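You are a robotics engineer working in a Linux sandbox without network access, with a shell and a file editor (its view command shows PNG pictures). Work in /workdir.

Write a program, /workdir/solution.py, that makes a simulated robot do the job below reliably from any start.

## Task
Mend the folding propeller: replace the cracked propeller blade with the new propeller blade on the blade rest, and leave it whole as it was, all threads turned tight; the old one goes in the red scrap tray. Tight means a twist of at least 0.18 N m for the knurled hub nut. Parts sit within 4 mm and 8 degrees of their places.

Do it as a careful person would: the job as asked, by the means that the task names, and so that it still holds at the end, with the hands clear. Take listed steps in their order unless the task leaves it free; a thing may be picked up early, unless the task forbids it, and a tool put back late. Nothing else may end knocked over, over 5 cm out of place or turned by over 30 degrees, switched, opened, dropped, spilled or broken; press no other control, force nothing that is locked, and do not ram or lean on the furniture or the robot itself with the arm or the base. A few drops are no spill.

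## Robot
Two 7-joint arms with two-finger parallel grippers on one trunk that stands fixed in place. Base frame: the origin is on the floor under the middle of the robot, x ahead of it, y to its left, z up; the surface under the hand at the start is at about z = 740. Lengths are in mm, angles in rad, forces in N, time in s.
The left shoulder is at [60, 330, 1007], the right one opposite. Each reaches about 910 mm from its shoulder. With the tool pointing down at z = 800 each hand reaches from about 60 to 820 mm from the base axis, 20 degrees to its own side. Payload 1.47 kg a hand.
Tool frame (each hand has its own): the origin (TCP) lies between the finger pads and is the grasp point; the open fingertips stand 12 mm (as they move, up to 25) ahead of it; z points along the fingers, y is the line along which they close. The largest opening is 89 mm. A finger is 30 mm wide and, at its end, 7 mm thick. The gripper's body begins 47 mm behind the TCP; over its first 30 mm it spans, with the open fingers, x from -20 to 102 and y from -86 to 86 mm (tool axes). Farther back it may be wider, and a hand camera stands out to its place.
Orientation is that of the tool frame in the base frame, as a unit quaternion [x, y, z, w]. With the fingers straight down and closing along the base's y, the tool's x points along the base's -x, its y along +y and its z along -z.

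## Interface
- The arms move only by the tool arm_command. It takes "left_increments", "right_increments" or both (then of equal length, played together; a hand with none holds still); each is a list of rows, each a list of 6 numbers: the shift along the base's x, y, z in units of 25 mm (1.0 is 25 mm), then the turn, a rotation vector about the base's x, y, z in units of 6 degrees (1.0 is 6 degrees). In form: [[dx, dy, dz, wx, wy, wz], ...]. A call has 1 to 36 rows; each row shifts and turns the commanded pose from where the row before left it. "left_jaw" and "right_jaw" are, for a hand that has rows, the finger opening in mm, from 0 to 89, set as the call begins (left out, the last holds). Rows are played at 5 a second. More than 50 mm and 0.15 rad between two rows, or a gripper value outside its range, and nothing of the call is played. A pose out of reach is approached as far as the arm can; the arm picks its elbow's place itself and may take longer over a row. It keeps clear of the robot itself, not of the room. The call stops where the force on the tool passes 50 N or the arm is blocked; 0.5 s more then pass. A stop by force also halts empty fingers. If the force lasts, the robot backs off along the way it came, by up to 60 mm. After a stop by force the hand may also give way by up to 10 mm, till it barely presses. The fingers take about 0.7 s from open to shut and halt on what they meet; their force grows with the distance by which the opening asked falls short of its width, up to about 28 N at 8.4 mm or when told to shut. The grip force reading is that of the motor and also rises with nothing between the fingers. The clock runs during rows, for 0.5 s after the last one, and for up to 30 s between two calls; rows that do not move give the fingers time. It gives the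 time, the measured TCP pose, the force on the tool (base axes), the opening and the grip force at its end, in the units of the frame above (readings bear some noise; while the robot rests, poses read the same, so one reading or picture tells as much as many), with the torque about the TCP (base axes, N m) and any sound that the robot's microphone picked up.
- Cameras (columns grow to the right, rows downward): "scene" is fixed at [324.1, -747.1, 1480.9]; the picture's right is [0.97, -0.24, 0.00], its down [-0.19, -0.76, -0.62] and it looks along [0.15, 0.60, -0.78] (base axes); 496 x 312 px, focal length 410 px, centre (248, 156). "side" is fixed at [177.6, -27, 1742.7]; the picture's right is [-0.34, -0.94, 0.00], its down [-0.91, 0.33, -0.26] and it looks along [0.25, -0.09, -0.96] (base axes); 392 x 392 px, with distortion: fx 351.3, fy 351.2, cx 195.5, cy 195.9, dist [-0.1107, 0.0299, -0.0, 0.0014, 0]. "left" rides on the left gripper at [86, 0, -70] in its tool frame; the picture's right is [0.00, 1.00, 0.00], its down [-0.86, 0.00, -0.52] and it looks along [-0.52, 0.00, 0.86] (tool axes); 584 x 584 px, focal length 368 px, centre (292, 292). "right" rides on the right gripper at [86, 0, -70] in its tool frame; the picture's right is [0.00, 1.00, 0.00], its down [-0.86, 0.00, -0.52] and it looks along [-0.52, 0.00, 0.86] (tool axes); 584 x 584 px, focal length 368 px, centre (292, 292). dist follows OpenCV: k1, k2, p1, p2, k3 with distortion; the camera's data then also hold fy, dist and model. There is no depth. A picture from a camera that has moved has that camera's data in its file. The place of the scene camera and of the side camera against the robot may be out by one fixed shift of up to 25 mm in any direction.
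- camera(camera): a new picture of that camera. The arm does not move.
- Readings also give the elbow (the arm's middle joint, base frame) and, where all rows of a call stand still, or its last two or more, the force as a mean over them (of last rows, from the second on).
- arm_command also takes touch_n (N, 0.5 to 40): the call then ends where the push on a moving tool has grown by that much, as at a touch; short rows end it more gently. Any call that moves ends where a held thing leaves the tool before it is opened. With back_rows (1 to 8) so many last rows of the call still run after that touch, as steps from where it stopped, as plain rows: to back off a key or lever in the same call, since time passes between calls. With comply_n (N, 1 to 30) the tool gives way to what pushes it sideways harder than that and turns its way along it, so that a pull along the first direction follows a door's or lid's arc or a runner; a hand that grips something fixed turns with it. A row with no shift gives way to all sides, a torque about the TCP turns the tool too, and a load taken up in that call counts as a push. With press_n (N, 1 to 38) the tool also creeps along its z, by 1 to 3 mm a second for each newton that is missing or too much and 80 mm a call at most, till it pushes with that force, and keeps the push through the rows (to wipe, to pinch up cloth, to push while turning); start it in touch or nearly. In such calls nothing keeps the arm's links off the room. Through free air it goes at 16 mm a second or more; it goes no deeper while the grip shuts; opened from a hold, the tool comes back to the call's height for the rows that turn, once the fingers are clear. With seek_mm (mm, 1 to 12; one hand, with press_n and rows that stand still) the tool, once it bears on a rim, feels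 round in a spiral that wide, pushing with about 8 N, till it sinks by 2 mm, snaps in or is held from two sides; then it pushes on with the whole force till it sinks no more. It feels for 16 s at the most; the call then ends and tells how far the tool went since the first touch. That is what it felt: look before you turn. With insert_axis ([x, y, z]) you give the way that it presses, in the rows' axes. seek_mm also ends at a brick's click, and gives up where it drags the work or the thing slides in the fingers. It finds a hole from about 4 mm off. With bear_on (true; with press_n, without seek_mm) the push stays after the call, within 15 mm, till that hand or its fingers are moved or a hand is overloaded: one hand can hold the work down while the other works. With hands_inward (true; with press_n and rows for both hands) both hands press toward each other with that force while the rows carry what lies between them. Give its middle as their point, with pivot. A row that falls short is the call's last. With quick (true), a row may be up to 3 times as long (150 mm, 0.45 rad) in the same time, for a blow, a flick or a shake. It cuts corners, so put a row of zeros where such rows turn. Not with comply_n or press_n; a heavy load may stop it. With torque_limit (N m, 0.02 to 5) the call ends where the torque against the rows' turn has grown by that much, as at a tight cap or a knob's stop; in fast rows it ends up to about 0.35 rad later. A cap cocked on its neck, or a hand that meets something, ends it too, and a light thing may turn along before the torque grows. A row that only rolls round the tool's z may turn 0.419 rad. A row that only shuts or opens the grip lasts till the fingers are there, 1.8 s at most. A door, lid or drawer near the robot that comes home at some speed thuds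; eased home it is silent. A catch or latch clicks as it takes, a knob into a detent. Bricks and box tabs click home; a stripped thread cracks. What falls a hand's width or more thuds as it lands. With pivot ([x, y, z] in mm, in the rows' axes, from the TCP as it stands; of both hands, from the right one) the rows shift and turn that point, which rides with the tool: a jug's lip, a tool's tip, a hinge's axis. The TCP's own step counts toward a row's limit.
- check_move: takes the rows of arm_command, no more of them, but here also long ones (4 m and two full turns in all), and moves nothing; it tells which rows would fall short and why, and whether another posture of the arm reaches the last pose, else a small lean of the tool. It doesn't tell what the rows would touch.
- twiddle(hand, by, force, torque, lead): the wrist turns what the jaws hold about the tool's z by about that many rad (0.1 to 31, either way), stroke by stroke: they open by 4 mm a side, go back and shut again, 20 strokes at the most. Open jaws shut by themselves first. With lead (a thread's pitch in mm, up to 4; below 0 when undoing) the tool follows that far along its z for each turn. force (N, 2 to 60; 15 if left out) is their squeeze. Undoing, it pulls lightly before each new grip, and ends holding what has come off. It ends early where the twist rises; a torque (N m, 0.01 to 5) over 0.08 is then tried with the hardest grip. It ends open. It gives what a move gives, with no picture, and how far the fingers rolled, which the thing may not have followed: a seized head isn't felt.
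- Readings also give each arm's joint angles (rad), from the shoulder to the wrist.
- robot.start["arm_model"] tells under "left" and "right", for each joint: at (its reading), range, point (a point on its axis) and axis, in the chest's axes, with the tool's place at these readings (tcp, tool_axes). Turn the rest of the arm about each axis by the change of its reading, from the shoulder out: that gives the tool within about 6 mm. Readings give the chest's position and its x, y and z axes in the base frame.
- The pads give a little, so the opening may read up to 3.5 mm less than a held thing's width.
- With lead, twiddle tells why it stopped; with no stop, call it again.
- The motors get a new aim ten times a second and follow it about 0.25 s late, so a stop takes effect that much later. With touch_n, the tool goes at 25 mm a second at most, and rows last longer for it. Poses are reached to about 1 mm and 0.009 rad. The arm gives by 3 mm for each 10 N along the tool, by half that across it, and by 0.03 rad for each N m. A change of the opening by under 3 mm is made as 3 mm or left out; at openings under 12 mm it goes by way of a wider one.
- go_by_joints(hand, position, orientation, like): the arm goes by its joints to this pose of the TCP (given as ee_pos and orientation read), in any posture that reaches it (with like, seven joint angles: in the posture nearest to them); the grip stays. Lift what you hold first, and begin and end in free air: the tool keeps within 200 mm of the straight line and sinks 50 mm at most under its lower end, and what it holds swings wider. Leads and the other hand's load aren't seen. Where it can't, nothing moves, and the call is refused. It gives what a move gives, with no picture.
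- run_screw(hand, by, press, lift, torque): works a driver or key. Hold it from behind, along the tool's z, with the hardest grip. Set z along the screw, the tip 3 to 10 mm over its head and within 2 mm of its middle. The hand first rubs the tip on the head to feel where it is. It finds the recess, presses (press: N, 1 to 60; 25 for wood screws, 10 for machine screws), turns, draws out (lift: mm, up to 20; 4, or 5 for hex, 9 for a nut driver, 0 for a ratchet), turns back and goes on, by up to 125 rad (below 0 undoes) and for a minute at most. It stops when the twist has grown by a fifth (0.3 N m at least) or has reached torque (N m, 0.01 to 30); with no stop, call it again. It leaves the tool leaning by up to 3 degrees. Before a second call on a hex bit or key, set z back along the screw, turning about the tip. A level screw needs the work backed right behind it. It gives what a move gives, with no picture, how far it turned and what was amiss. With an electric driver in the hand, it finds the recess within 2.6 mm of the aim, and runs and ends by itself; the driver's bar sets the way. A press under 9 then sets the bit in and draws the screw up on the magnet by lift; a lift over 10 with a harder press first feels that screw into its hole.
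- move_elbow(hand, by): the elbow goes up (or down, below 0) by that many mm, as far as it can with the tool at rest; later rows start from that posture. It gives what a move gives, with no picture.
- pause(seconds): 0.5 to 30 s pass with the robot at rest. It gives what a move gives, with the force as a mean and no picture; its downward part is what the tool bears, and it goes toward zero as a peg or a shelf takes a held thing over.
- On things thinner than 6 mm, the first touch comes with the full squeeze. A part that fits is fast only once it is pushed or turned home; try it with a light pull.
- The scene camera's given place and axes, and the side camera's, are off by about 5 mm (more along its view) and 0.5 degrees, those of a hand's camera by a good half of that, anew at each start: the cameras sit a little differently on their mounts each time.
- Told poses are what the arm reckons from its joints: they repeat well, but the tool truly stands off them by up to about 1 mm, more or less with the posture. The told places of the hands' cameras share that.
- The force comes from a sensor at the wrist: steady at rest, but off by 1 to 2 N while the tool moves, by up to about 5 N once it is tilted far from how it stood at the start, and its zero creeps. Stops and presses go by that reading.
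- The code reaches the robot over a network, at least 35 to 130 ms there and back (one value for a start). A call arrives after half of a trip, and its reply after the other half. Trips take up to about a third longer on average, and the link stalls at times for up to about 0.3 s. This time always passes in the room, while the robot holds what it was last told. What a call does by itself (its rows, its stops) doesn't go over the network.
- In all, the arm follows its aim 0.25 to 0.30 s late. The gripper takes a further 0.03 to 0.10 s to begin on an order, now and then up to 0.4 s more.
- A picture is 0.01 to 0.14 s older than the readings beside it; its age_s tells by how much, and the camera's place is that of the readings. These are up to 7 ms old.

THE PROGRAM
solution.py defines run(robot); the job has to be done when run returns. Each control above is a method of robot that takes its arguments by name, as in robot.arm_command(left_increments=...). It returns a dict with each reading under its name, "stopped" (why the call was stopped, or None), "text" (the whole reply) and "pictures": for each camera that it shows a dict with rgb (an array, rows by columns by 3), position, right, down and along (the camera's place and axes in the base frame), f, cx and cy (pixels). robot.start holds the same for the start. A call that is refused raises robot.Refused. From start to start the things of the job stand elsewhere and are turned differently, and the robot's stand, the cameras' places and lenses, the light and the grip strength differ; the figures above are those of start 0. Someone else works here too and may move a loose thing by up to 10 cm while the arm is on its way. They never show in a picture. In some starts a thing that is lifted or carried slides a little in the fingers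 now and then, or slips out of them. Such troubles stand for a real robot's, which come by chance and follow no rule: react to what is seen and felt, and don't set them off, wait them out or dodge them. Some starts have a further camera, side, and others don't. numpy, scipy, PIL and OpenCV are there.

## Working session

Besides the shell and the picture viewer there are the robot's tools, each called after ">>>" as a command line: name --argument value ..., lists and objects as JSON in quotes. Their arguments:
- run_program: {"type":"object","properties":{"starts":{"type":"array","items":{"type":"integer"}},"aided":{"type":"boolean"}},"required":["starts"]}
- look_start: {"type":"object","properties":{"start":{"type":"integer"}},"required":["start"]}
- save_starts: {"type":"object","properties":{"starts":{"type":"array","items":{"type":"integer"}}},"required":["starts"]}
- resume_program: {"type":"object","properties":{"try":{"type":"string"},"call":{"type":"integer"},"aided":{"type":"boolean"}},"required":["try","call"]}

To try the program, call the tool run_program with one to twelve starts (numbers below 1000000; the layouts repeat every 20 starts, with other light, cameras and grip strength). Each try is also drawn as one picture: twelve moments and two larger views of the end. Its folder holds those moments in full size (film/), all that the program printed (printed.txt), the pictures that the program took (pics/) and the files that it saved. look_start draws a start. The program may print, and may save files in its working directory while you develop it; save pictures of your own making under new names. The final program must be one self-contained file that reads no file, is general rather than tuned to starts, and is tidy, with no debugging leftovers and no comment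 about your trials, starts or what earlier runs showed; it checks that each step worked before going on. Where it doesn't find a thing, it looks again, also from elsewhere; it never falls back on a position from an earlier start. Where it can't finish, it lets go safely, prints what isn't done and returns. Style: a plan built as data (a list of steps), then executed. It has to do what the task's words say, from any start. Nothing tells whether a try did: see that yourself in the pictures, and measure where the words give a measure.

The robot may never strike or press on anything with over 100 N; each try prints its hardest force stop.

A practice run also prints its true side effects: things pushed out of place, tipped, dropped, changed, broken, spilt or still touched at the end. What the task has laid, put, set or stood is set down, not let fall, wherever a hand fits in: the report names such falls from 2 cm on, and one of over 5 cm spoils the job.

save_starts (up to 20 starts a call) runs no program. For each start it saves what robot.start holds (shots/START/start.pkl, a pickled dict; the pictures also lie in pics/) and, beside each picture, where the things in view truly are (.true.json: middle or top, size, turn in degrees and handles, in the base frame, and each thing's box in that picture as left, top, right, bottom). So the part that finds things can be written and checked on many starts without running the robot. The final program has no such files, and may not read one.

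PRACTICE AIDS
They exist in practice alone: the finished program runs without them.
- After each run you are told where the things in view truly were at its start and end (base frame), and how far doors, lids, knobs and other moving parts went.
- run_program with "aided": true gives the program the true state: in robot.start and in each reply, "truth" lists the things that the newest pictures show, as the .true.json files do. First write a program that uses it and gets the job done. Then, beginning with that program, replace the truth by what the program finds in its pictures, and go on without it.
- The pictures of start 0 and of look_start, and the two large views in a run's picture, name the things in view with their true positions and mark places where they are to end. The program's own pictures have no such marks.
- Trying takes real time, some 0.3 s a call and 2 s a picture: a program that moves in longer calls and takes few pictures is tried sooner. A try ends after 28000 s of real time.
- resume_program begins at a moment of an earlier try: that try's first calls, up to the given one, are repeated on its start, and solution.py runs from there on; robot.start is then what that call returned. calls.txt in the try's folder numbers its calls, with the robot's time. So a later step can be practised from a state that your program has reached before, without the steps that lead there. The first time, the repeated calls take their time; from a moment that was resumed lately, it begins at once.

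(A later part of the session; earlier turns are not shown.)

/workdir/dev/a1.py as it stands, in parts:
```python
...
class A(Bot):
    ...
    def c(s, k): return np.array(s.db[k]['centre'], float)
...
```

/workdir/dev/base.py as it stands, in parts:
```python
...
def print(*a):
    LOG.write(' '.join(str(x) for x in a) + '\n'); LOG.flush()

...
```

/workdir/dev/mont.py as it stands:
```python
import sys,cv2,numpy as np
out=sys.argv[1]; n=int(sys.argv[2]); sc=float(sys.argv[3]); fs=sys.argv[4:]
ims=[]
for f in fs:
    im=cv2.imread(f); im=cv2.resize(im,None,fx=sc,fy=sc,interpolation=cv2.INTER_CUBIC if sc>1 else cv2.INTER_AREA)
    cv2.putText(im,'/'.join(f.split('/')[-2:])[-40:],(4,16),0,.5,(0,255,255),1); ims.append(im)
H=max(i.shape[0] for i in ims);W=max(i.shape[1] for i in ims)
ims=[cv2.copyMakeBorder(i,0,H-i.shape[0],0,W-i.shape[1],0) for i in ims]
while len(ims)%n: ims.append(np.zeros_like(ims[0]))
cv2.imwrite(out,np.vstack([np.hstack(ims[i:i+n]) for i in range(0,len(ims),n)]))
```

View /tmp/m.png

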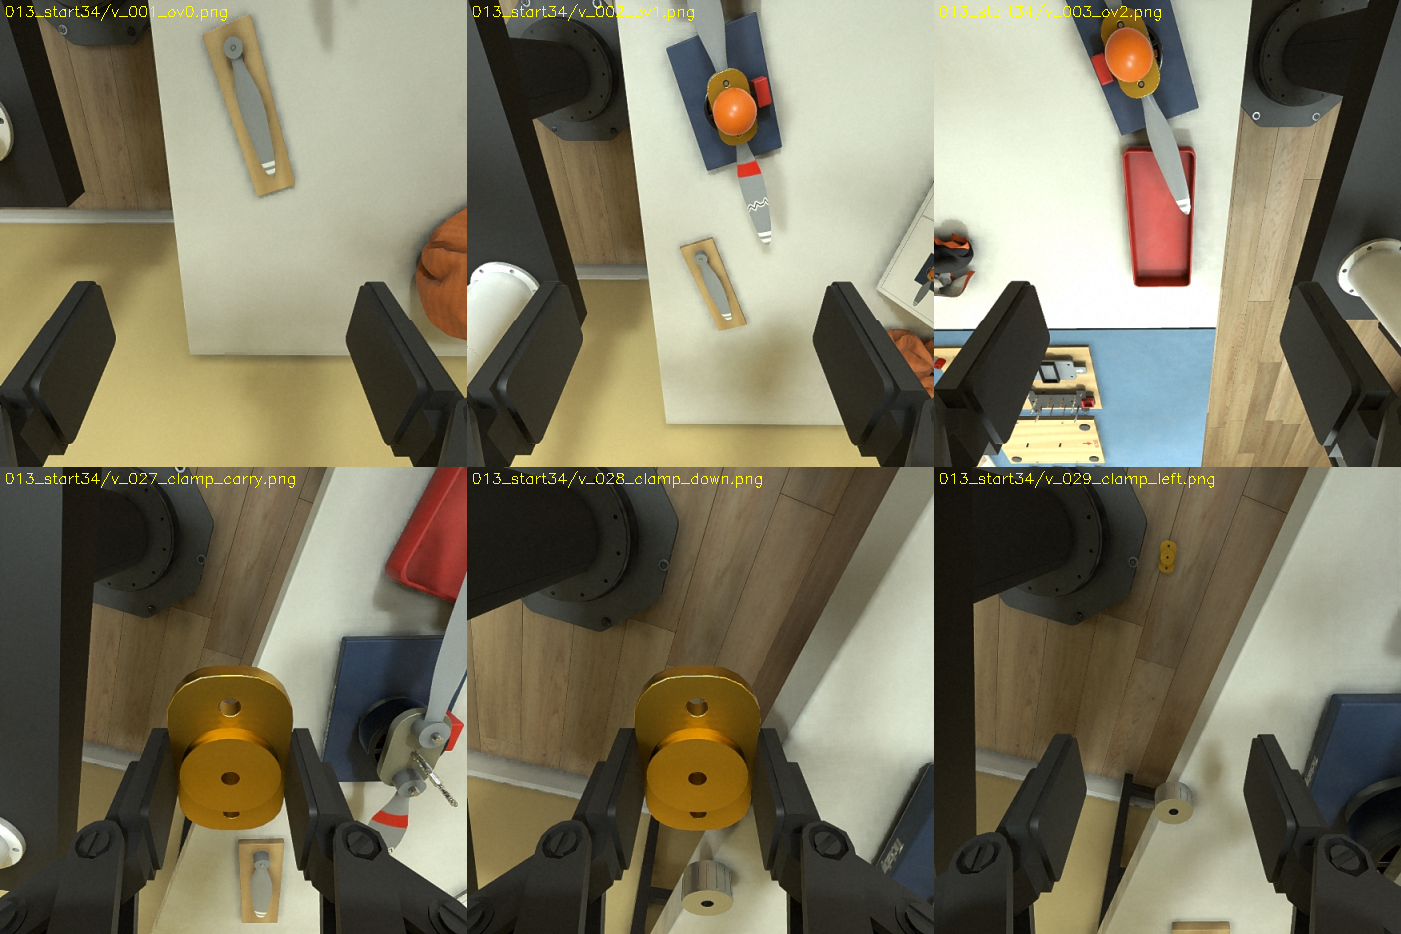

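```bash
cd /workdir; cat > dev/ev.py <<'EOF'
import pickle,glob,numpy as np,sys,os
from scipy.spatial.transform import Rotation as Rot
for d in sorted(glob.glob('runs/01[23]_start*')):
    fs=sorted(glob.glob(d+'/v_[0-9]*.pkl')); db={}; out=[]; prev=None
    for f in fs:
        p=pickle.load(open(f,'rb')); name=os.path.basename(f)[2:-4]
        R=Rot.from_quat(p['right_quat'])
        for t in p['truth']:
            if 'size' not in t or 'centre' not in t: continue
            k=t['name']; c=np.array(t['centre'],float)
            if k=='propeller blade' :
                k='blade_good' if (c[2]>790 and c[2]<812 and 'stand' in db and np.linalg.norm(c[:2]-db['stand'][0][:2]+106*np.array([np.cos(np.radians(db['stand'][1])),np.sin(np.radians(db['stand'][1]))]))<40) else k
            if k=='motor stand': k='stand'
            rel=R.inv().apply(c-p['right_pos'])
            held=15<p['right_width']<50 and np.linalg.norm(rel)<95 and any(s in name for s in('_up','_carry','_over','_near','tray','_grip'))and (k[:3] in ('spi','bla','knu','cra','pro') and k!='blade rest' and k!='blade_good')
            if k in db:
                o=db[k]
                if held and o[4] and np.linalg.norm(rel-o[3])>2.2: out.append(f'  SLIDE {name} {k} {np.round(o[3])}->{np.round(rel)} tilt {o[2]}->{t["tilt"]}')
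                if not held and not o[4] and np.linalg.norm(c-o[0])>6 and k not in('knurled hub nut',) and not name.endswith(('_in','_left','_down')): out.append(f'  MOVE {name} {k} {o[0]} {o[1]}->{c} {t["yaw"]}')
            db[k]=(c,t['yaw'],t['tilt'],rel,held)
    print(d,len(fs)); print('\n'.join(out))
EOF
python dev/ev.py
```

```text
runs/012_start21 75
  SLIDE 035_tray cracked propeller blade [-79.   1.  22.]->[-80.   3.  24.] tilt 1->3
  MOVE 047_new_done propeller blade [ 569. -278.  808.] -75.0->[ 569. -278.  800.] -75.0
  SLIDE 053_clamp2_over blade clamp [ 0. -0. 20.]->[ 1.  1. 25.] tilt 0->3
runs/012_start22 75

runs/012_start26 75
  SLIDE 044_new_over propeller blade [-80.   1.  23.]->[-79.   4.  27.] tilt 1->3
runs/012_start29 46
  MOVE 042_new_grip blade rest [ 333. -271.  751.] -95.0->[ 340. -267.  751.] -94.0
runs/013_start23 75

runs/013_start24 75

runs/013_start25 75

runs/013_start27 75

runs/013_start28 75

runs/013_start30 75
  SLIDE 035_tray cracked propeller blade [-80.  -0.  23.]->[-80.  -0.  27.] tilt 2->6
runs/013_start31 77

runs/013_start32 75

runs/013_start33 46

runs/013_start34 52
  SLIDE 044_new_over propeller blade [-80.  -0.  22.]->[-80.   0.  26.] tilt 0->3
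runs/013_start36 75

runs/013_start38 75
```

```bash
cd /workdir; ls shots/0 shots/0/pics; cat > dev/ev2.py <<'EOF'
import pickle,glob,numpy as np,sys,os,json
for d in sorted(glob.glob('runs/01[23]_start*')):
    n=int(d.split('start')[1]); L=n%20
    S={}
    for f in glob.glob(f'shots/{L}/pics/*.true.json'):
        t=json.load(open(f)); t=t.get('things',t) if isinstance(t,dict) else t
        for x in t:
            if 'centre' in x and 'size' in x: S[(x['name'],tuple(x['centre']))]=x
    seen={}
    for f in sorted(glob.glob(d+'/v_00[1-7]*.pkl')):
        p=pickle.load(open(f,'rb'))
        for x in p['truth']:
            if 'centre' in x and 'size' in x:
                ds=[np.linalg.norm(np.subtract(x['centre'],k[1])) for k in S if k[0]==x['name']]
                if ds and min(ds)>3: seen[x['name']]=(x['centre'],round(min(ds)))
    print(n,seen)
EOF
python dev/ev2.py; cat shots/0/pics/000_side.true.json | head -c 2500
```

```text
shots/0:
pics
start.pkl

shots/0/pics:
000_left.json
000_left.png
000_left.true.json
000_right.json
000_right.png
000_right.true.json
000_scene.json
000_scene.png
000_scene.true.json
000_side.json
000_side.png
000_side.true.json
21 {}
22 {}
26 {}
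29 {}
23 {}
24 {}
25 {}
27 {}
28 {}
30 {}
31 {}
32 {}
33 {}
34 {}
36 {}
38 {}
{"time_s": 0.0, "things": [{"name": "motor stand", "centre": [456.0, -118.0, 795.0], "size": [160.0, 110.0, 110.0], "yaw": -82.0, "tilt": 0, "foot_top_z": [740.0, 850.0], "box": [164, 160, 230, 217]}, {"name": "propeller blade", "centre": [375.0, -393.0, 753.0], "size": [181.0, 31.0, 12.0], "yaw": -88.0, "tilt": 3, "foot_top_z": [744.0, 761.0], "box": [267, 171, 322, 196]}, {"name": "propeller blade", "centre": [441.0, -12.0, 804.0], "size": [181.0, 31.0, 12.0], "yaw": 98.0, "tilt": 0, "foot_top_z": [798.0, 810.0], "box": [132, 186, 186, 215]}, {"name": "blade clamp", "centre": [456.0, -118.0, 817.0], "size": [72.0, 44.0, 14.0], "yaw": -82.0, "tilt": 0, "foot_top_z": [810.0, 824.0], "box": [183, 170, 211, 192]}, {"name": "spinner cap", "centre": [456.0, -118.0, 842.0], "size": [44.0, 44.0, 47.0], "yaw": -82.0, "tilt": 0, "foot_top_z": [818.0, 865.0], "box": [189, 170, 206, 188]}, {"name": "cracked propeller blade", "centre": [470.0, -224.0, 804.0], "size": [181.0, 31.0, 12.0], "yaw": -82.0, "tilt": 0, "foot_top_z": [798.0, 810.0], "box": [209, 152, 259, 178]}, {"name": "red scrap tray", "top": [395.0, 152.0, 744.0], "size": [230.0, 90.0], "yaw": -78.0}, {"name": "red scrap tray", "centre": [395.0, 152.0, 755.0], "size": [240.0, 100.0, 30.0], "yaw": -78.0, "tilt": 0, "foot_top_z": [740.0, 770.0], "box": [72, 204, 159, 275]}, {"name": "blade rest", "centre": [375.0, -398.0, 751.0], "size": [220.0, 60.0, 23.0], "yaw": -88.0, "tilt": 0, "foot_top_z": [740.0, 763.0], "box": [258, 160, 333, 205]}]}
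```

```bash
cd /workdir; python dev/mont.py /tmp/m.png 6 0.5 $(for s in 23 24 25 27 28 30; do echo runs/013_start$s/v_001_ov0.png; done) $(for s in 23 24 25 27 28 30; do echo runs/013_start$s/v_002_ov1.png; done) $(for s in 23 24 25 27 28 30; do echo runs/013_start$s/v_003_ov2.png; done) $(for s in 23 24 25 27 28 30; do echo runs/013_start$s/v_006_cal.png; done)
```

```text
(no output)
```

View /tmp/m.png

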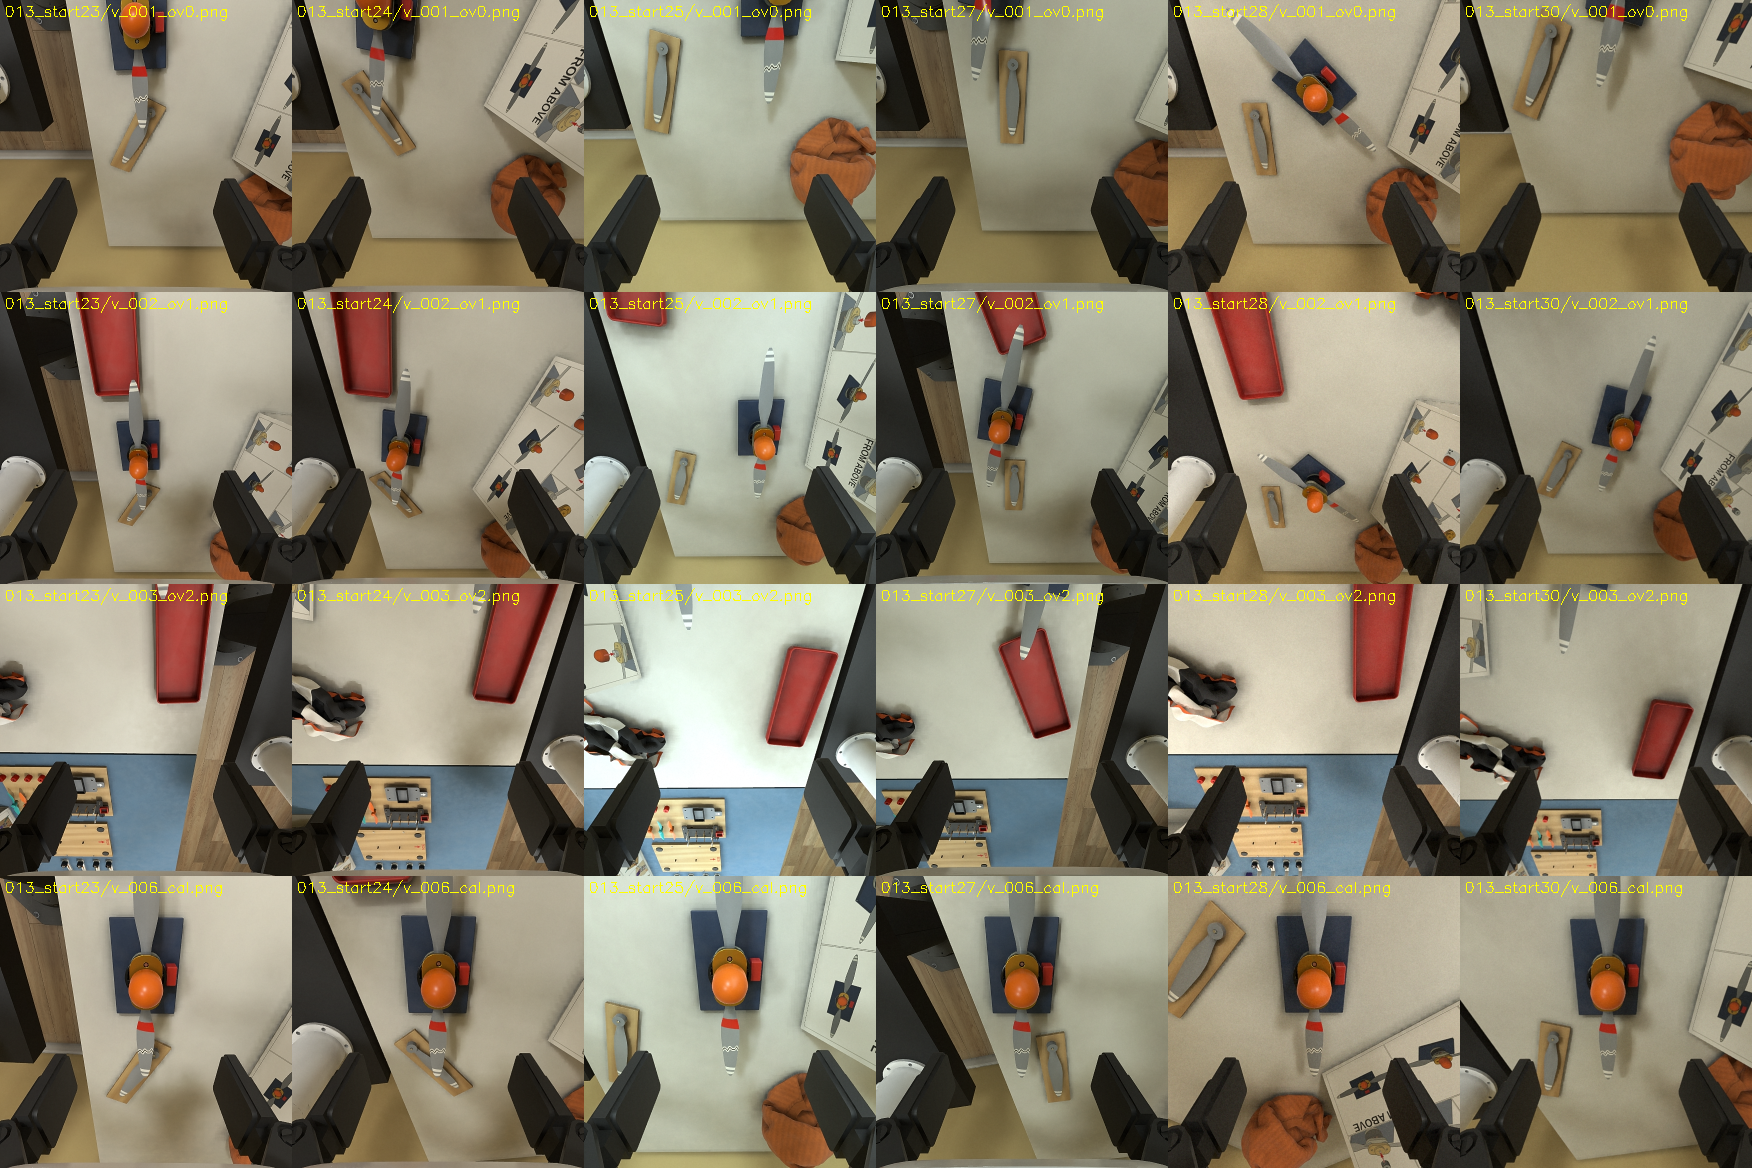

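```bash
cd /workdir; ls runs/013_start24/*.png | sed 's/.*v_//' | tr '\n' ' '; d=runs/013_start24; python dev/mont.py /tmp/m.png 3 1.0 $d/v_004_cal.png $d/v_005_cal.png $d/v_007_cal.png $d/v_016_nut_hi.png $d/v_022_clamp_hi.png $d/v_030_old_hi.png
```

```text
runs/013_start24/film.png 001_ov0.png 002_ov1.png 003_ov2.png 004_cal.png 005_cal.png 006_cal.png 007_cal.png 008_cap_hi.png 009_cap_lo.png 010_cap_at.png 011_cap_grip.png 012_cap_up.png 013_cap_carry.png 014_cap_down.png 015_cap_left.png 016_nut_hi.png 017_nut_at.png 018_nut_up.png 019_nut_carry.png 020_nut_down.png 021_nut_left.png 022_clamp_hi.png 023_clamp_lo.png 024_clamp_at.png 025_clamp_grip.png 026_clamp_up.png 027_clamp_carry.png 028_clamp_down.png 029_clamp_left.png 030_old_hi.png 031_old_lo.png 032_old_at.png 033_old_grip.png 034_old_up.png 035_tray.png 036_old_carry.png 037_old_down.png 038_old_left.png 039_new_hi.png 040_new_lo.png 041_new_at.png 042_new_grip.png 043_new_up.png 044_new_over.png 045_new_near.png 046_new_in.png 047_new_done.png 048_clamp2_hi.png 049_clamp2_lo.png 050_clamp2_at.png 051_clamp2_grip.png 052_clamp2_up.png 053_clamp2_over.png 054_clamp2_near.png 055_clamp2_in.png 056_clamp_done.png 057_nut2_hi.png 058_nut2_lo.png 059_nut2_at.png 060_nut2_grip.png 061_nut2_up.png 062_nut2_over.png 063_nut2_near.png 064_nut2_in.png 065_nut_done.png 066_cap2_hi.png 067_cap2_lo.png 068_cap2_at.png 069_cap2_grip.png 070_cap2_up.png 071_cap2_over.png 072_cap2_near.png 073_cap2_in.png 074_cap_done.png 075_end.png 
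```

View /tmp/m.png

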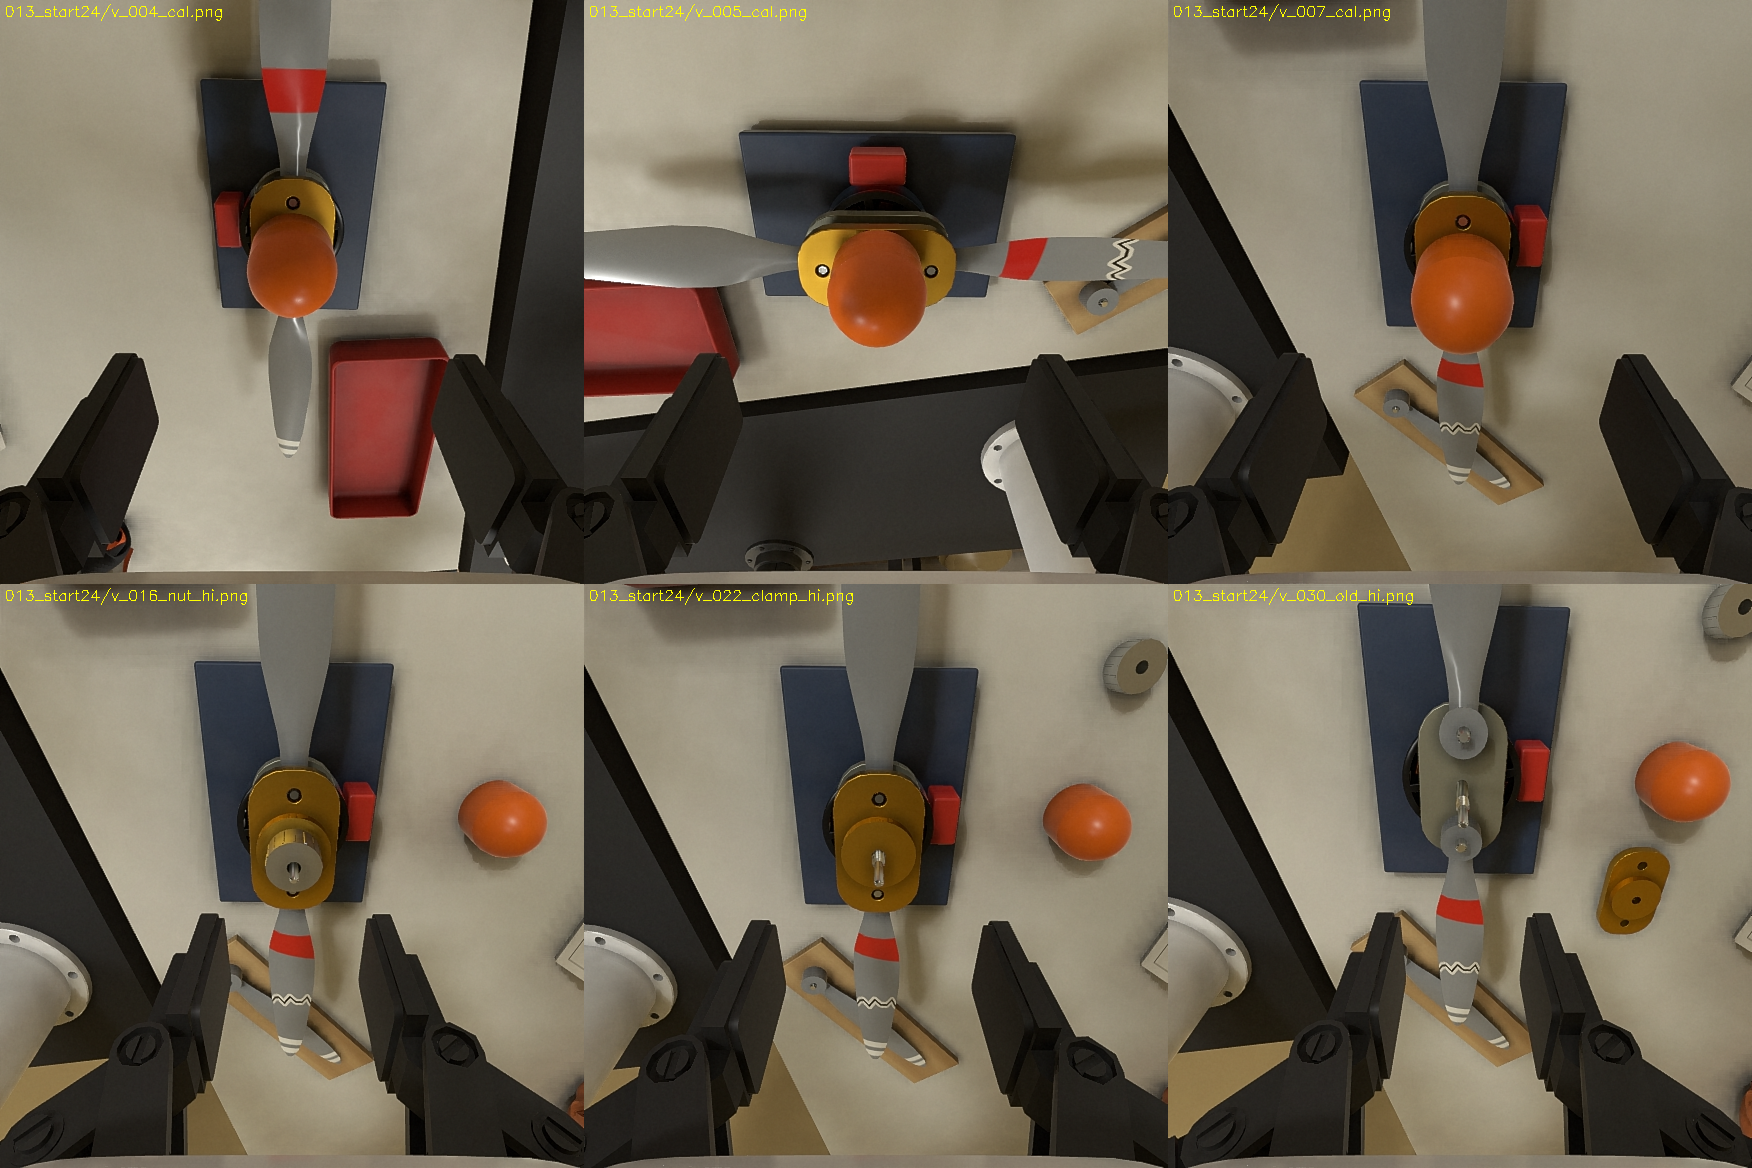

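```bash
cd /workdir; d=runs/013_start24; python dev/mont.py /tmp/m.png 4 0.8 $d/v_040_new_lo.png $d/v_043_new_up.png $d/v_044_new_over.png $d/v_045_new_near.png $d/v_049_clamp2_lo.png $d/v_053_clamp2_over.png $d/v_054_clamp2_near.png $d/v_058_nut2_lo.png $d/v_062_nut2_over.png $d/v_067_cap2_lo.png $d/v_071_cap2_over.png $d/v_047_new_done.png
```

```text
(no output)
```

View /tmp/m.png

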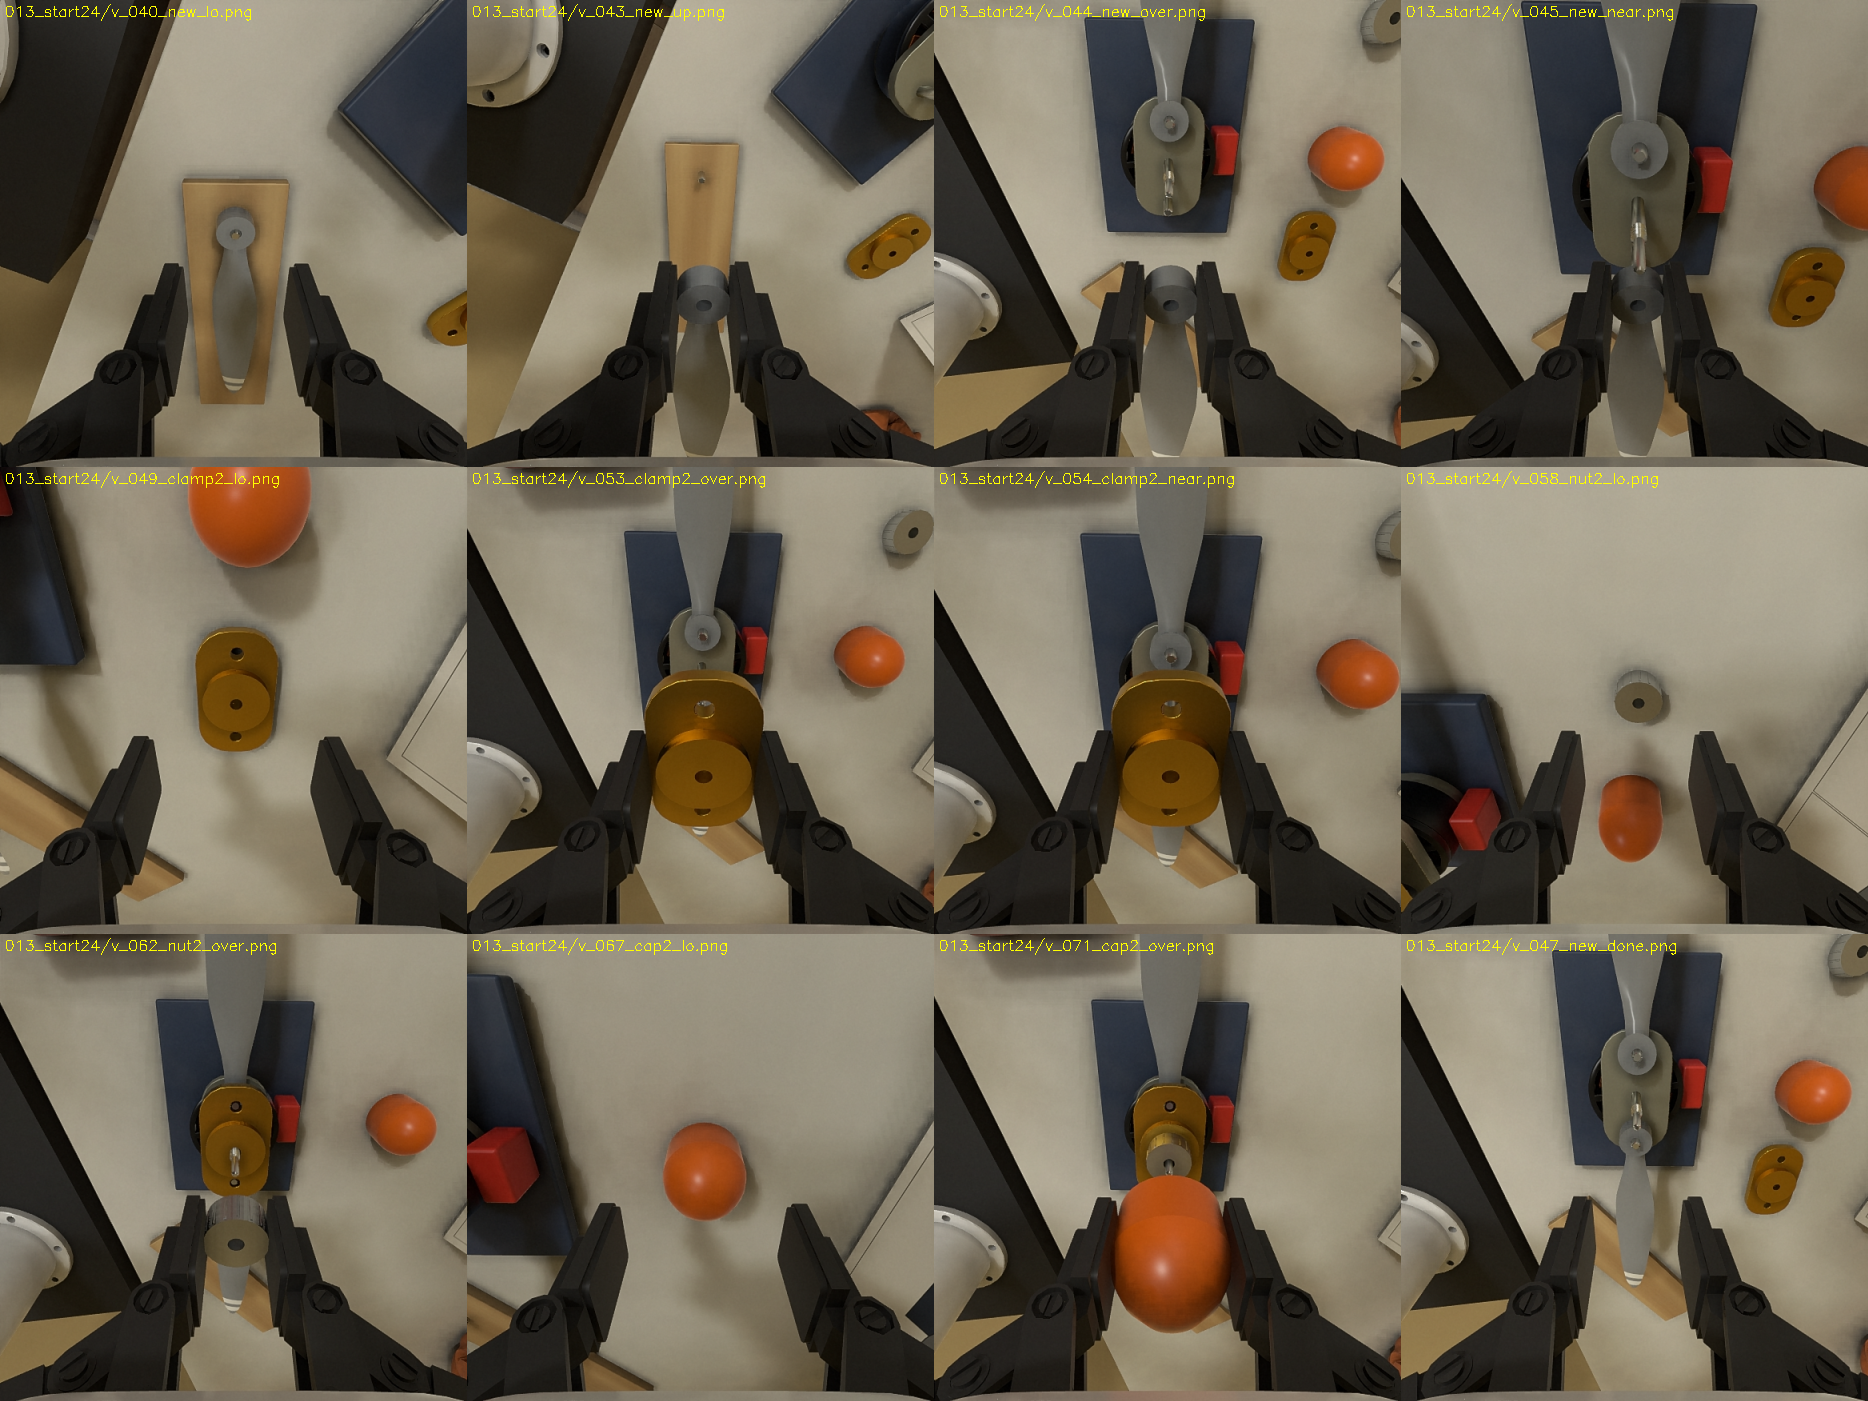

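```bash
cd /workdir; grep -l seek_mm dev/*.py; grep -h -i "seek" runs/0*/printed.txt runs/0*/log.txt 2>/dev/null | head; grep -A40 "cap2_over\|CHG 7[0-9]" runs/013_start30/log.txt | cut -c1-200 | tail -42; python - <<'EOF'
import json,glob
for L in range(20):
    S={}
    for f in glob.glob(f'shots/{L}/pics/*.true.json'):
        for x in json.load(open(f))['things']:
            if 'centre' in x and 'size' in x: S[x['name']]=(x['size'],x['foot_top_z'])
    print(L,S.get('motor stand'),S.get('red scrap tray'),S.get('blade rest'),S.get('spinner cap'), [k for k in S if k not in('motor stand','red scrap tray','blade rest','spinner cap','propeller blade','cracked propeller blade','blade clamp')])
EOF
```

```text
   CHG 70 cap2_up: spinner cap [330.0, -100.0, 911.0] -89.0 1 inhand [-2. -0.  4.]
mv             t=548.7 p=[462.8, -143.8, 914.5] ypr=[-1.05e+02 -2.00e-01  1.00e-01] F=[0.0, 0.0, -0.2] T=[0.0, -0.01, 0.0] w=42.7 g=25.7 stop=
   CHG 71 cap2_over: spinner cap [463.0, -145.0, 911.0] -89.0 1 inhand [-1.  0.  4.]
mv             t=550.2 p=[463.0, -144.1, 859.7] ypr=[-1.05e+02 -2.00e-01  1.00e-01] F=[0.2, 0.2, 0.0] T=[-0.03, 0.02, 0.01] w=42.7 g=25.8 stop=
   CHG 72 cap2_near: spinner cap [463.0, -145.0, 856.0] -89.0 1 inhand [-1.  0.  4.]
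mv             t=551.3 p=[463.0, -144.3, 859.8] ypr=[-105.     0.3   -0. ] F=[0.2, 0.1, -0.1] T=[-0.02, 0.02, 0.01] w=42.7 g=26.1 stop=
poke           t=553.6 p=[463.4, -143.5, 851.5] ypr=[-105.     0.3   -0. ] F=[0.2, 0.3, 0.3] T=[0.0, 0.04, 0.0] w=42.7 g=26.1 stop=stopped in row 9 (right hand): the force on the tool changed by as mu
mv             t=555.0 p=[462.9, -145.0, 860.0] ypr=[-105.     0.3   -0. ] F=[0.3, 0.0, -0.2] T=[0.01, 0.05, -0.01] w=42.7 g=25.6 stop=
poke           t=557.0 p=[463.3, -144.8, 853.8] ypr=[-1.05e+02  2.00e-01 -1.00e-01] F=[0.1, 0.1, 0.5] T=[-0.02, 0.05, 0.0] w=42.7 g=26.0 stop=stopped in row 7 (right hand): the force on the tool chang
mv             t=558.1 p=[463.4, -143.5, 860.1] ypr=[-1.05e+02 -2.00e-01  1.00e-01] F=[0.1, 0.1, 0.0] T=[-0.01, 0.03, 0.0] w=42.7 g=25.1 stop=
poke           t=560.4 p=[463.6, -143.2, 851.7] ypr=[-1.05e+02 -2.00e-01  1.00e-01] F=[0.0, 0.2, 0.3] T=[-0.01, 0.05, 0.01] w=42.7 g=25.6 stop=stopped in row 9 (right hand): the force on the tool chan
mv             t=561.8 p=[463.4, -143.7, 859.7] ypr=[-1.05e+02 -2.00e-01  1.00e-01] F=[0.2, 0.1, -0.2] T=[-0.01, 0.02, 0.0] w=42.7 g=25.9 stop=
poke           t=564.0 p=[463.4, -143.3, 851.8] ypr=[-1.05e+02 -2.00e-01  1.00e-01] F=[0.2, -0.1, 0.4] T=[0.0, 0.05, 0.0] w=42.7 g=25.4 stop=stopped in row 8 (right hand): the force on the tool change
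mv             t=565.4 p=[463.4, -143.3, 859.7] ypr=[-1.055e+02  2.000e-01 -1.000e-01] F=[0.2, 0.2, -0.2] T=[-0.01, 0.04, -0.01] w=42.7 g=26.0 stop=
poke           t=568.2 p=[462.9, -143.0, 847.2] ypr=[-1.055e+02  2.000e-01 -1.000e-01] F=[0.3, 0.2, 1.0] T=[0.0, 0.02, 0.01] w=42.7 g=25.9 stop=stopped in row 11 (right hand): the force on the tool ch
IN cap2 4 [-0.6         1.03923048  0.        ]
   CHG 73 cap2_in: spinner cap [463.0, -144.0, 843.0] -89.0 1 inhand [-1.  0.  4.]
press          t=571.0 p=[463.0, -142.7, 845.9] ypr=[-1.055e+02  4.000e-01 -1.000e-01] F=[0.2, 0.0, 1.3] T=[0.08, 0.03, 0.0] w=42.7 g=25.8 stop=stopped in row 10 (right hand): the force on the tool ch
       heard: snap
jaw            t=572.6 p=[463.1, -142.7, 845.9] ypr=[-1.055e+02  4.000e-01 -1.000e-01] F=[0.1, 0.1, 0.2] T=[-0.02, 0.0, 0.01] w=63.6 g=0.0 stop=
up             t=574.4 p=[463.3, -143.1, 930.3] ypr=[-105.5    0.5   -0.2] F=[0.3, 0.0, 0.0] T=[-0.01, 0.05, -0.01] w=63.6 g=0.1 stop=
up             t=576.0 p=[462.7, -143.3, 998.7] ypr=[-1.055e+02  4.000e-01 -1.000e-01] F=[0.3, 0.1, -0.1] T=[-0.02, 0.04, 0.0] w=63.6 g=0.1 stop=
0 ([160.0, 110.0, 110.0], [740.0, 850.0]) ([240.0, 100.0, 30.0], [740.0, 770.0]) ([220.0, 60.0, 23.0], [740.0, 763.0]) ([44.0, 44.0, 47.0], [818.0, 865.0]) []
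1 ([160.0, 110.0, 110.0], [740.0, 850.0]) ([240.0, 100.0, 30.0], [740.0, 770.0]) ([220.0, 60.0, 23.0], [740.0, 763.0]) ([44.0, 44.0, 47.0], [818.0, 865.0]) ['leaflet']
2 ([160.0, 110.0, 110.0], [740.0, 850.0]) ([240.0, 100.0, 30.0], [740.0, 770.0]) ([220.0, 60.0, 23.0], [740.0, 763.0]) ([44.0, 44.0, 47.0], [818.0, 865.0]) ['leaflet']
3 ([160.0, 110.0, 110.0], [740.0, 850.0]) ([240.0, 100.0, 30.0], [740.0, 770.0]) ([220.0, 60.0, 23.0], [740.0, 763.0]) ([44.0, 44.0, 47.0], [818.0, 865.0]) ['leaflet']
4 ([160.0, 110.0, 110.0], [740.0, 850.0]) ([240.0, 100.0, 30.0], [740.0, 770.0]) ([220.0, 60.0, 23.0], [740.0, 763.0]) ([44.0, 44.0, 47.0], [818.0, 865.0]) ['leaflet']
5 ([160.0, 110.0, 110.0], [740.0, 850.0]) ([240.0, 100.0, 30.0], [740.0, 770.0]) ([220.0, 60.0, 23.0], [740.0, 763.0]) ([44.0, 44.0, 47.0], [818.0, 865.0]) ['leaflet']
6 ([160.0, 110.0, 110.0], [740.0, 850.0]) ([240.0, 100.0, 30.0], [740.0, 770.0]) ([220.0, 60.0, 23.0], [740.0, 763.0]) ([44.0, 44.0, 47.0], [818.0, 865.0]) ['leaflet']
7 ([160.0, 110.0, 110.0], [740.0, 850.0]) ([240.0, 100.0, 30.0], [740.0, 770.0]) ([220.0, 60.0, 23.0], [740.0, 763.0]) ([44.0, 44.0, 47.0], [818.0, 865.0]) []
8 ([160.0, 110.0, 110.0], [740.0, 850.0]) ([240.0, 100.0, 30.0], [740.0, 770.0]) ([220.0, 60.0, 23.0], [740.0, 763.0]) ([44.0, 44.0, 47.0], [818.0, 865.0]) ['leaflet']
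9 ([160.0, 110.0, 110.0], [740.0, 850.0]) ([240.0, 100.0, 30.0], [740.0, 770.0]) ([220.0, 60.0, 23.0], [740.0, 763.0]) ([44.0, 44.0, 47.0], [818.0, 865.0]) ['leaflet']
10 ([160.0, 110.0, 110.0], [740.0, 850.0]) ([240.0, 100.0, 30.0], [740.0, 770.0]) ([220.0, 60.0, 23.0], [740.0, 763.0]) ([44.0, 44.0, 47.0], [818.0, 865.0]) ['leaflet']
11 ([160.0, 110.0, 110.0], [740.0, 850.0]) ([240.0, 100.0, 30.0], [740.0, 770.0]) ([220.0, 60.0, 23.0], [740.0, 763.0]) ([44.0, 44.0, 47.0], [818.0, 865.0]) []
12 ([160.0, 110.0, 110.0], [740.0, 850.0]) ([240.0, 100.0, 30.0], [740.0, 770.0]) ([220.0, 60.0, 23.0], [740.0, 763.0]) ([44.0, 44.0, 47.0], [818.0, 865.0]) ['leaflet']
13 ([160.0, 110.0, 110.0], [740.0, 850.0]) ([240.0, 100.0, 30.0], [740.0, 770.0]) ([220.0, 60.0, 23.0], [740.0, 763.0]) ([44.0, 44.0, 47.0], [818.0, 865.0]) ['leaflet', 'top plate']
14 ([160.0, 110.0, 110.0], [740.0, 850.0]) ([240.0, 100.0, 30.0], [740.0, 770.0]) ([220.0, 60.0, 23.0], [740.0, 763.0]) ([44.0, 44.0, 47.0], [818.0, 865.0]) []
15 ([160.0, 110.0, 110.0], [740.0, 850.0]) ([240.0, 100.0, 30.0], [740.0, 770.0]) ([220.0, 60.0, 23.0], [740.0, 763.0]) ([44.0, 44.0, 47.0], [818.0, 865.0]) ['leaflet']
16 ([160.0, 110.0, 110.0], [740.0, 850.0]) ([240.0, 100.0, 30.0], [740.0, 770.0]) ([220.0, 60.0, 23.0], [740.0, 763.0]) ([44.0, 44.0, 47.0], [818.0, 865.0]) ['leaflet']
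17 ([160.0, 110.0, 110.0], [740.0, 850.0]) ([240.0, 100.0, 30.0], [740.0, 770.0]) ([220.0, 60.0, 23.0], [740.0, 763.0]) ([44.0, 44.0, 47.0], [818.0, 865.0]) ['leaflet']
18 ([160.0, 110.0, 110.0], [740.0, 850.0]) ([240.0, 100.0, 30.0], [740.0, 770.0]) ([220.0, 60.0, 23.0], [740.0, 763.0]) ([44.0, 44.0, 47.0], [818.0, 865.0]) ['leaflet']
19 ([160.0, 110.0, 110.0], [740.0, 850.0]) ([240.0, 100.0, 30.0], [740.0, 770.0]) ([220.0, 60.0, 23.0], [740.0, 763.0]) ([44.0, 44.0, 47.0], [818.0, 865.0]) []
```

```bash
cd /workdir; python dev/mont.py /tmp/m.png 4 0.8 runs/012_start21/v_039_new_hi.png runs/012_start26/v_039_new_hi.png runs/012_start29/v_039_new_hi.png runs/013_start33/v_039_new_hi.png runs/012_start21/v_040_new_lo.png runs/012_start26/v_040_new_lo.png runs/012_start29/v_040_new_lo.png runs/013_start33/v_040_new_lo.png runs/012_start21/v_043_new_up.png runs/012_start26/v_044_new_over.png runs/012_start29/v_043_new_up.png runs/013_start33/v_043_new_up.png
```

```text
(no output)
```

View /tmp/m.png

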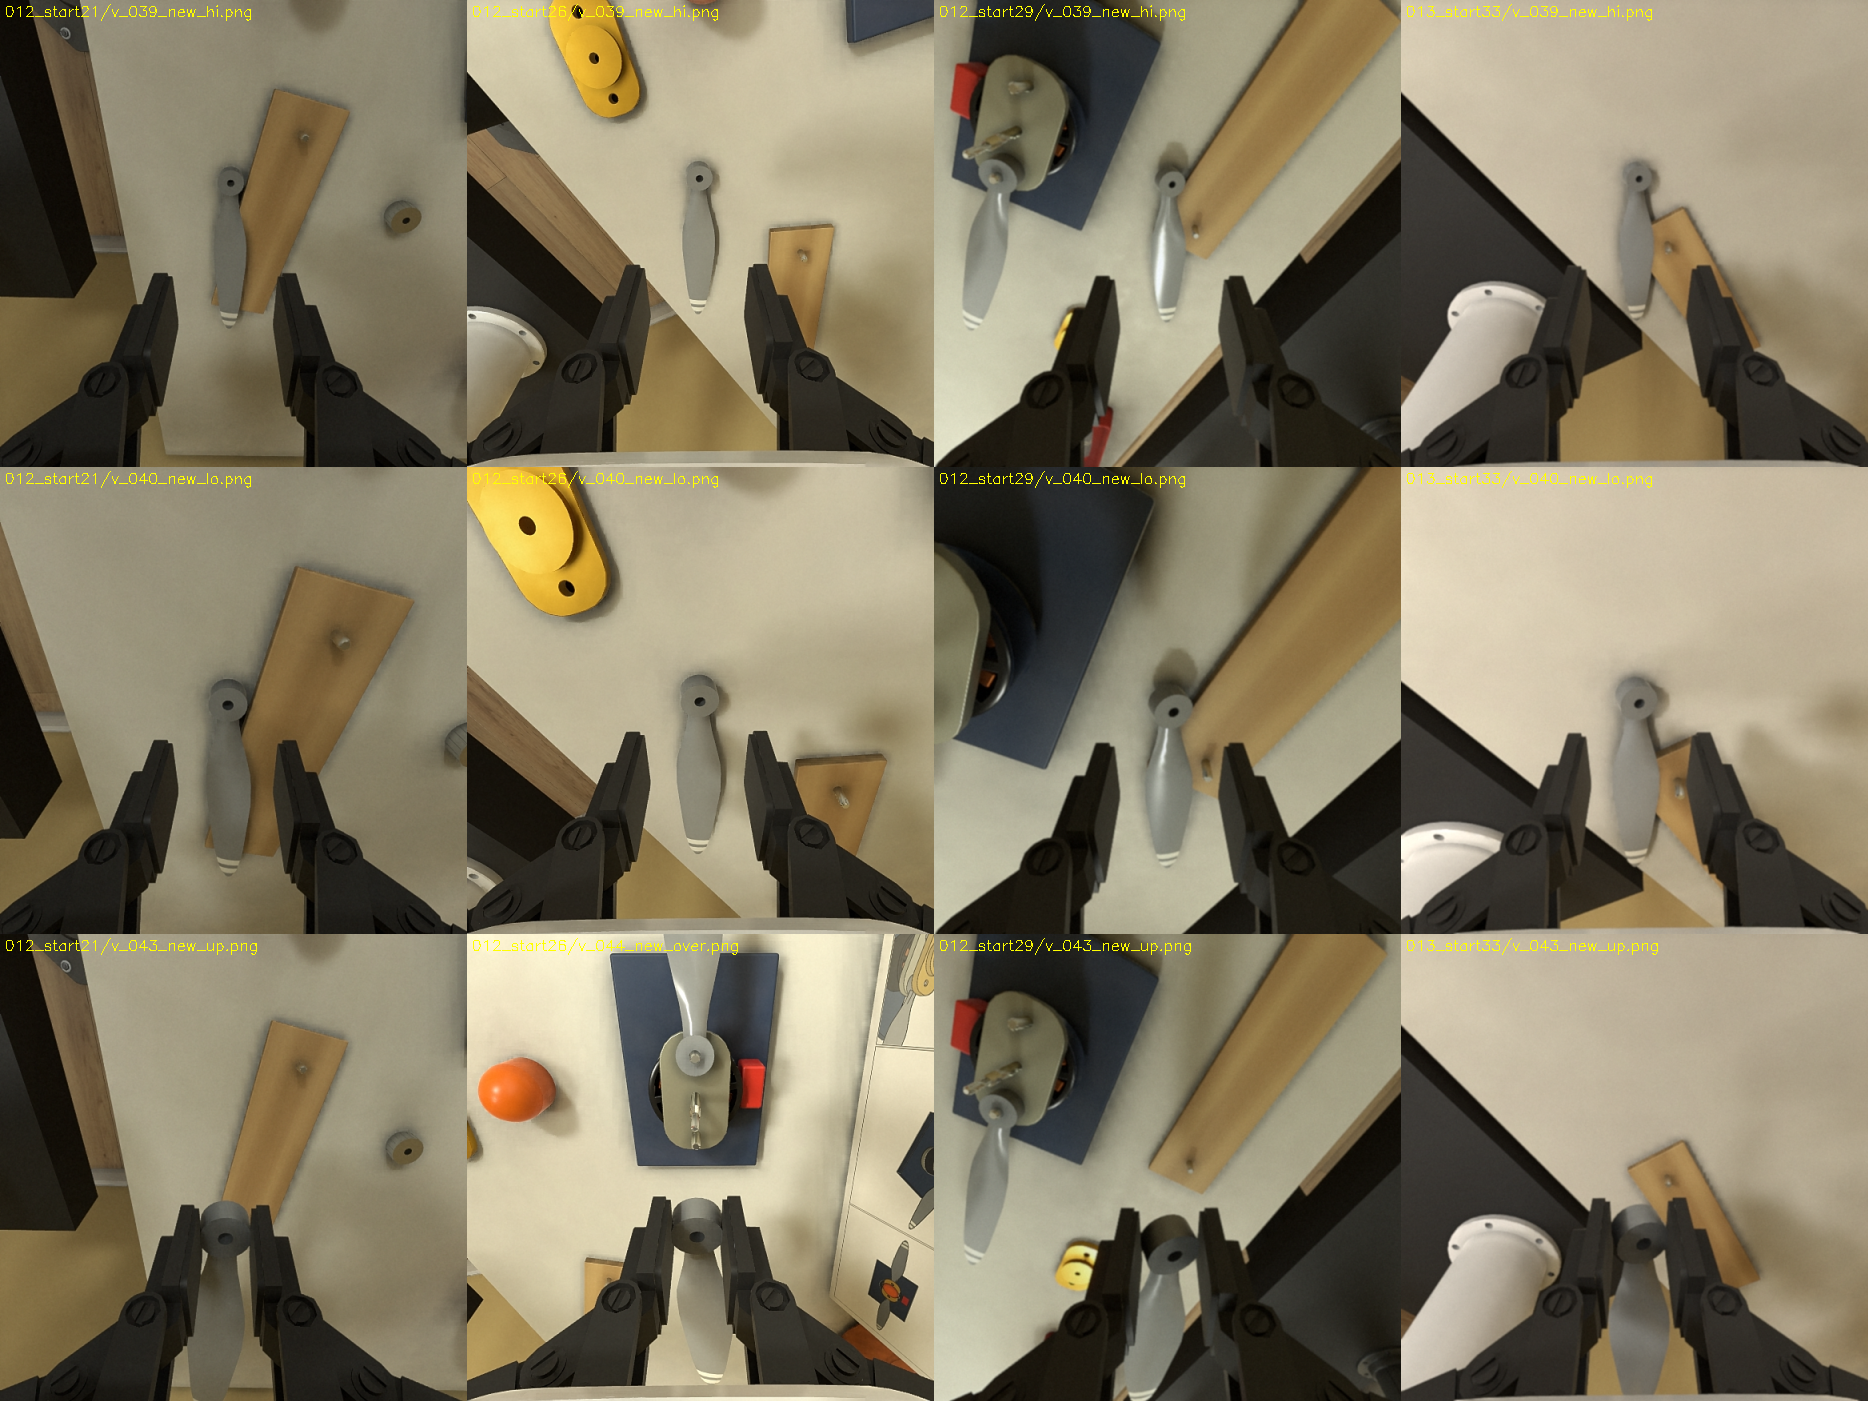

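```bash
cd /workdir; cat > dev/crop.py <<'EOF'
import sys,cv2,numpy as np
out=sys.argv[1]; n=int(sys.argv[2]); S=int(sys.argv[3]); T=[]
for a in sys.argv[4:]:
    f,x,y,r=a.split(':'); x,y,r=int(x),int(y),int(r)
    im=cv2.copyMakeBorder(cv2.imread(f),300,300,300,300,cv2.BORDER_CONSTANT)
    T.append(cv2.resize(im[y+300-r:y+300+r,x+300-r:x+300+r],(S,S),interpolation=cv2.INTER_CUBIC))
while len(T)%n: T.append(T[0]*0)
cv2.imwrite(out,np.vstack([np.hstack(T[i:i+n]) for i in range(0,len(T),n)]))
EOF
d=runs/013_start25; python dev/crop.py /tmp/m.png 3 560 $d/v_005_cal.png:292:240:150 $d/v_053_clamp2_over.png:292:350:120 $d/v_062_nut2_over.png:292:370:70 $d/v_044_new_over.png:292:370:70 $d/v_071_cap2_over.png:292:390:120 $d/v_045_new_near.png:292:240:130
```

```text
(no output)
```

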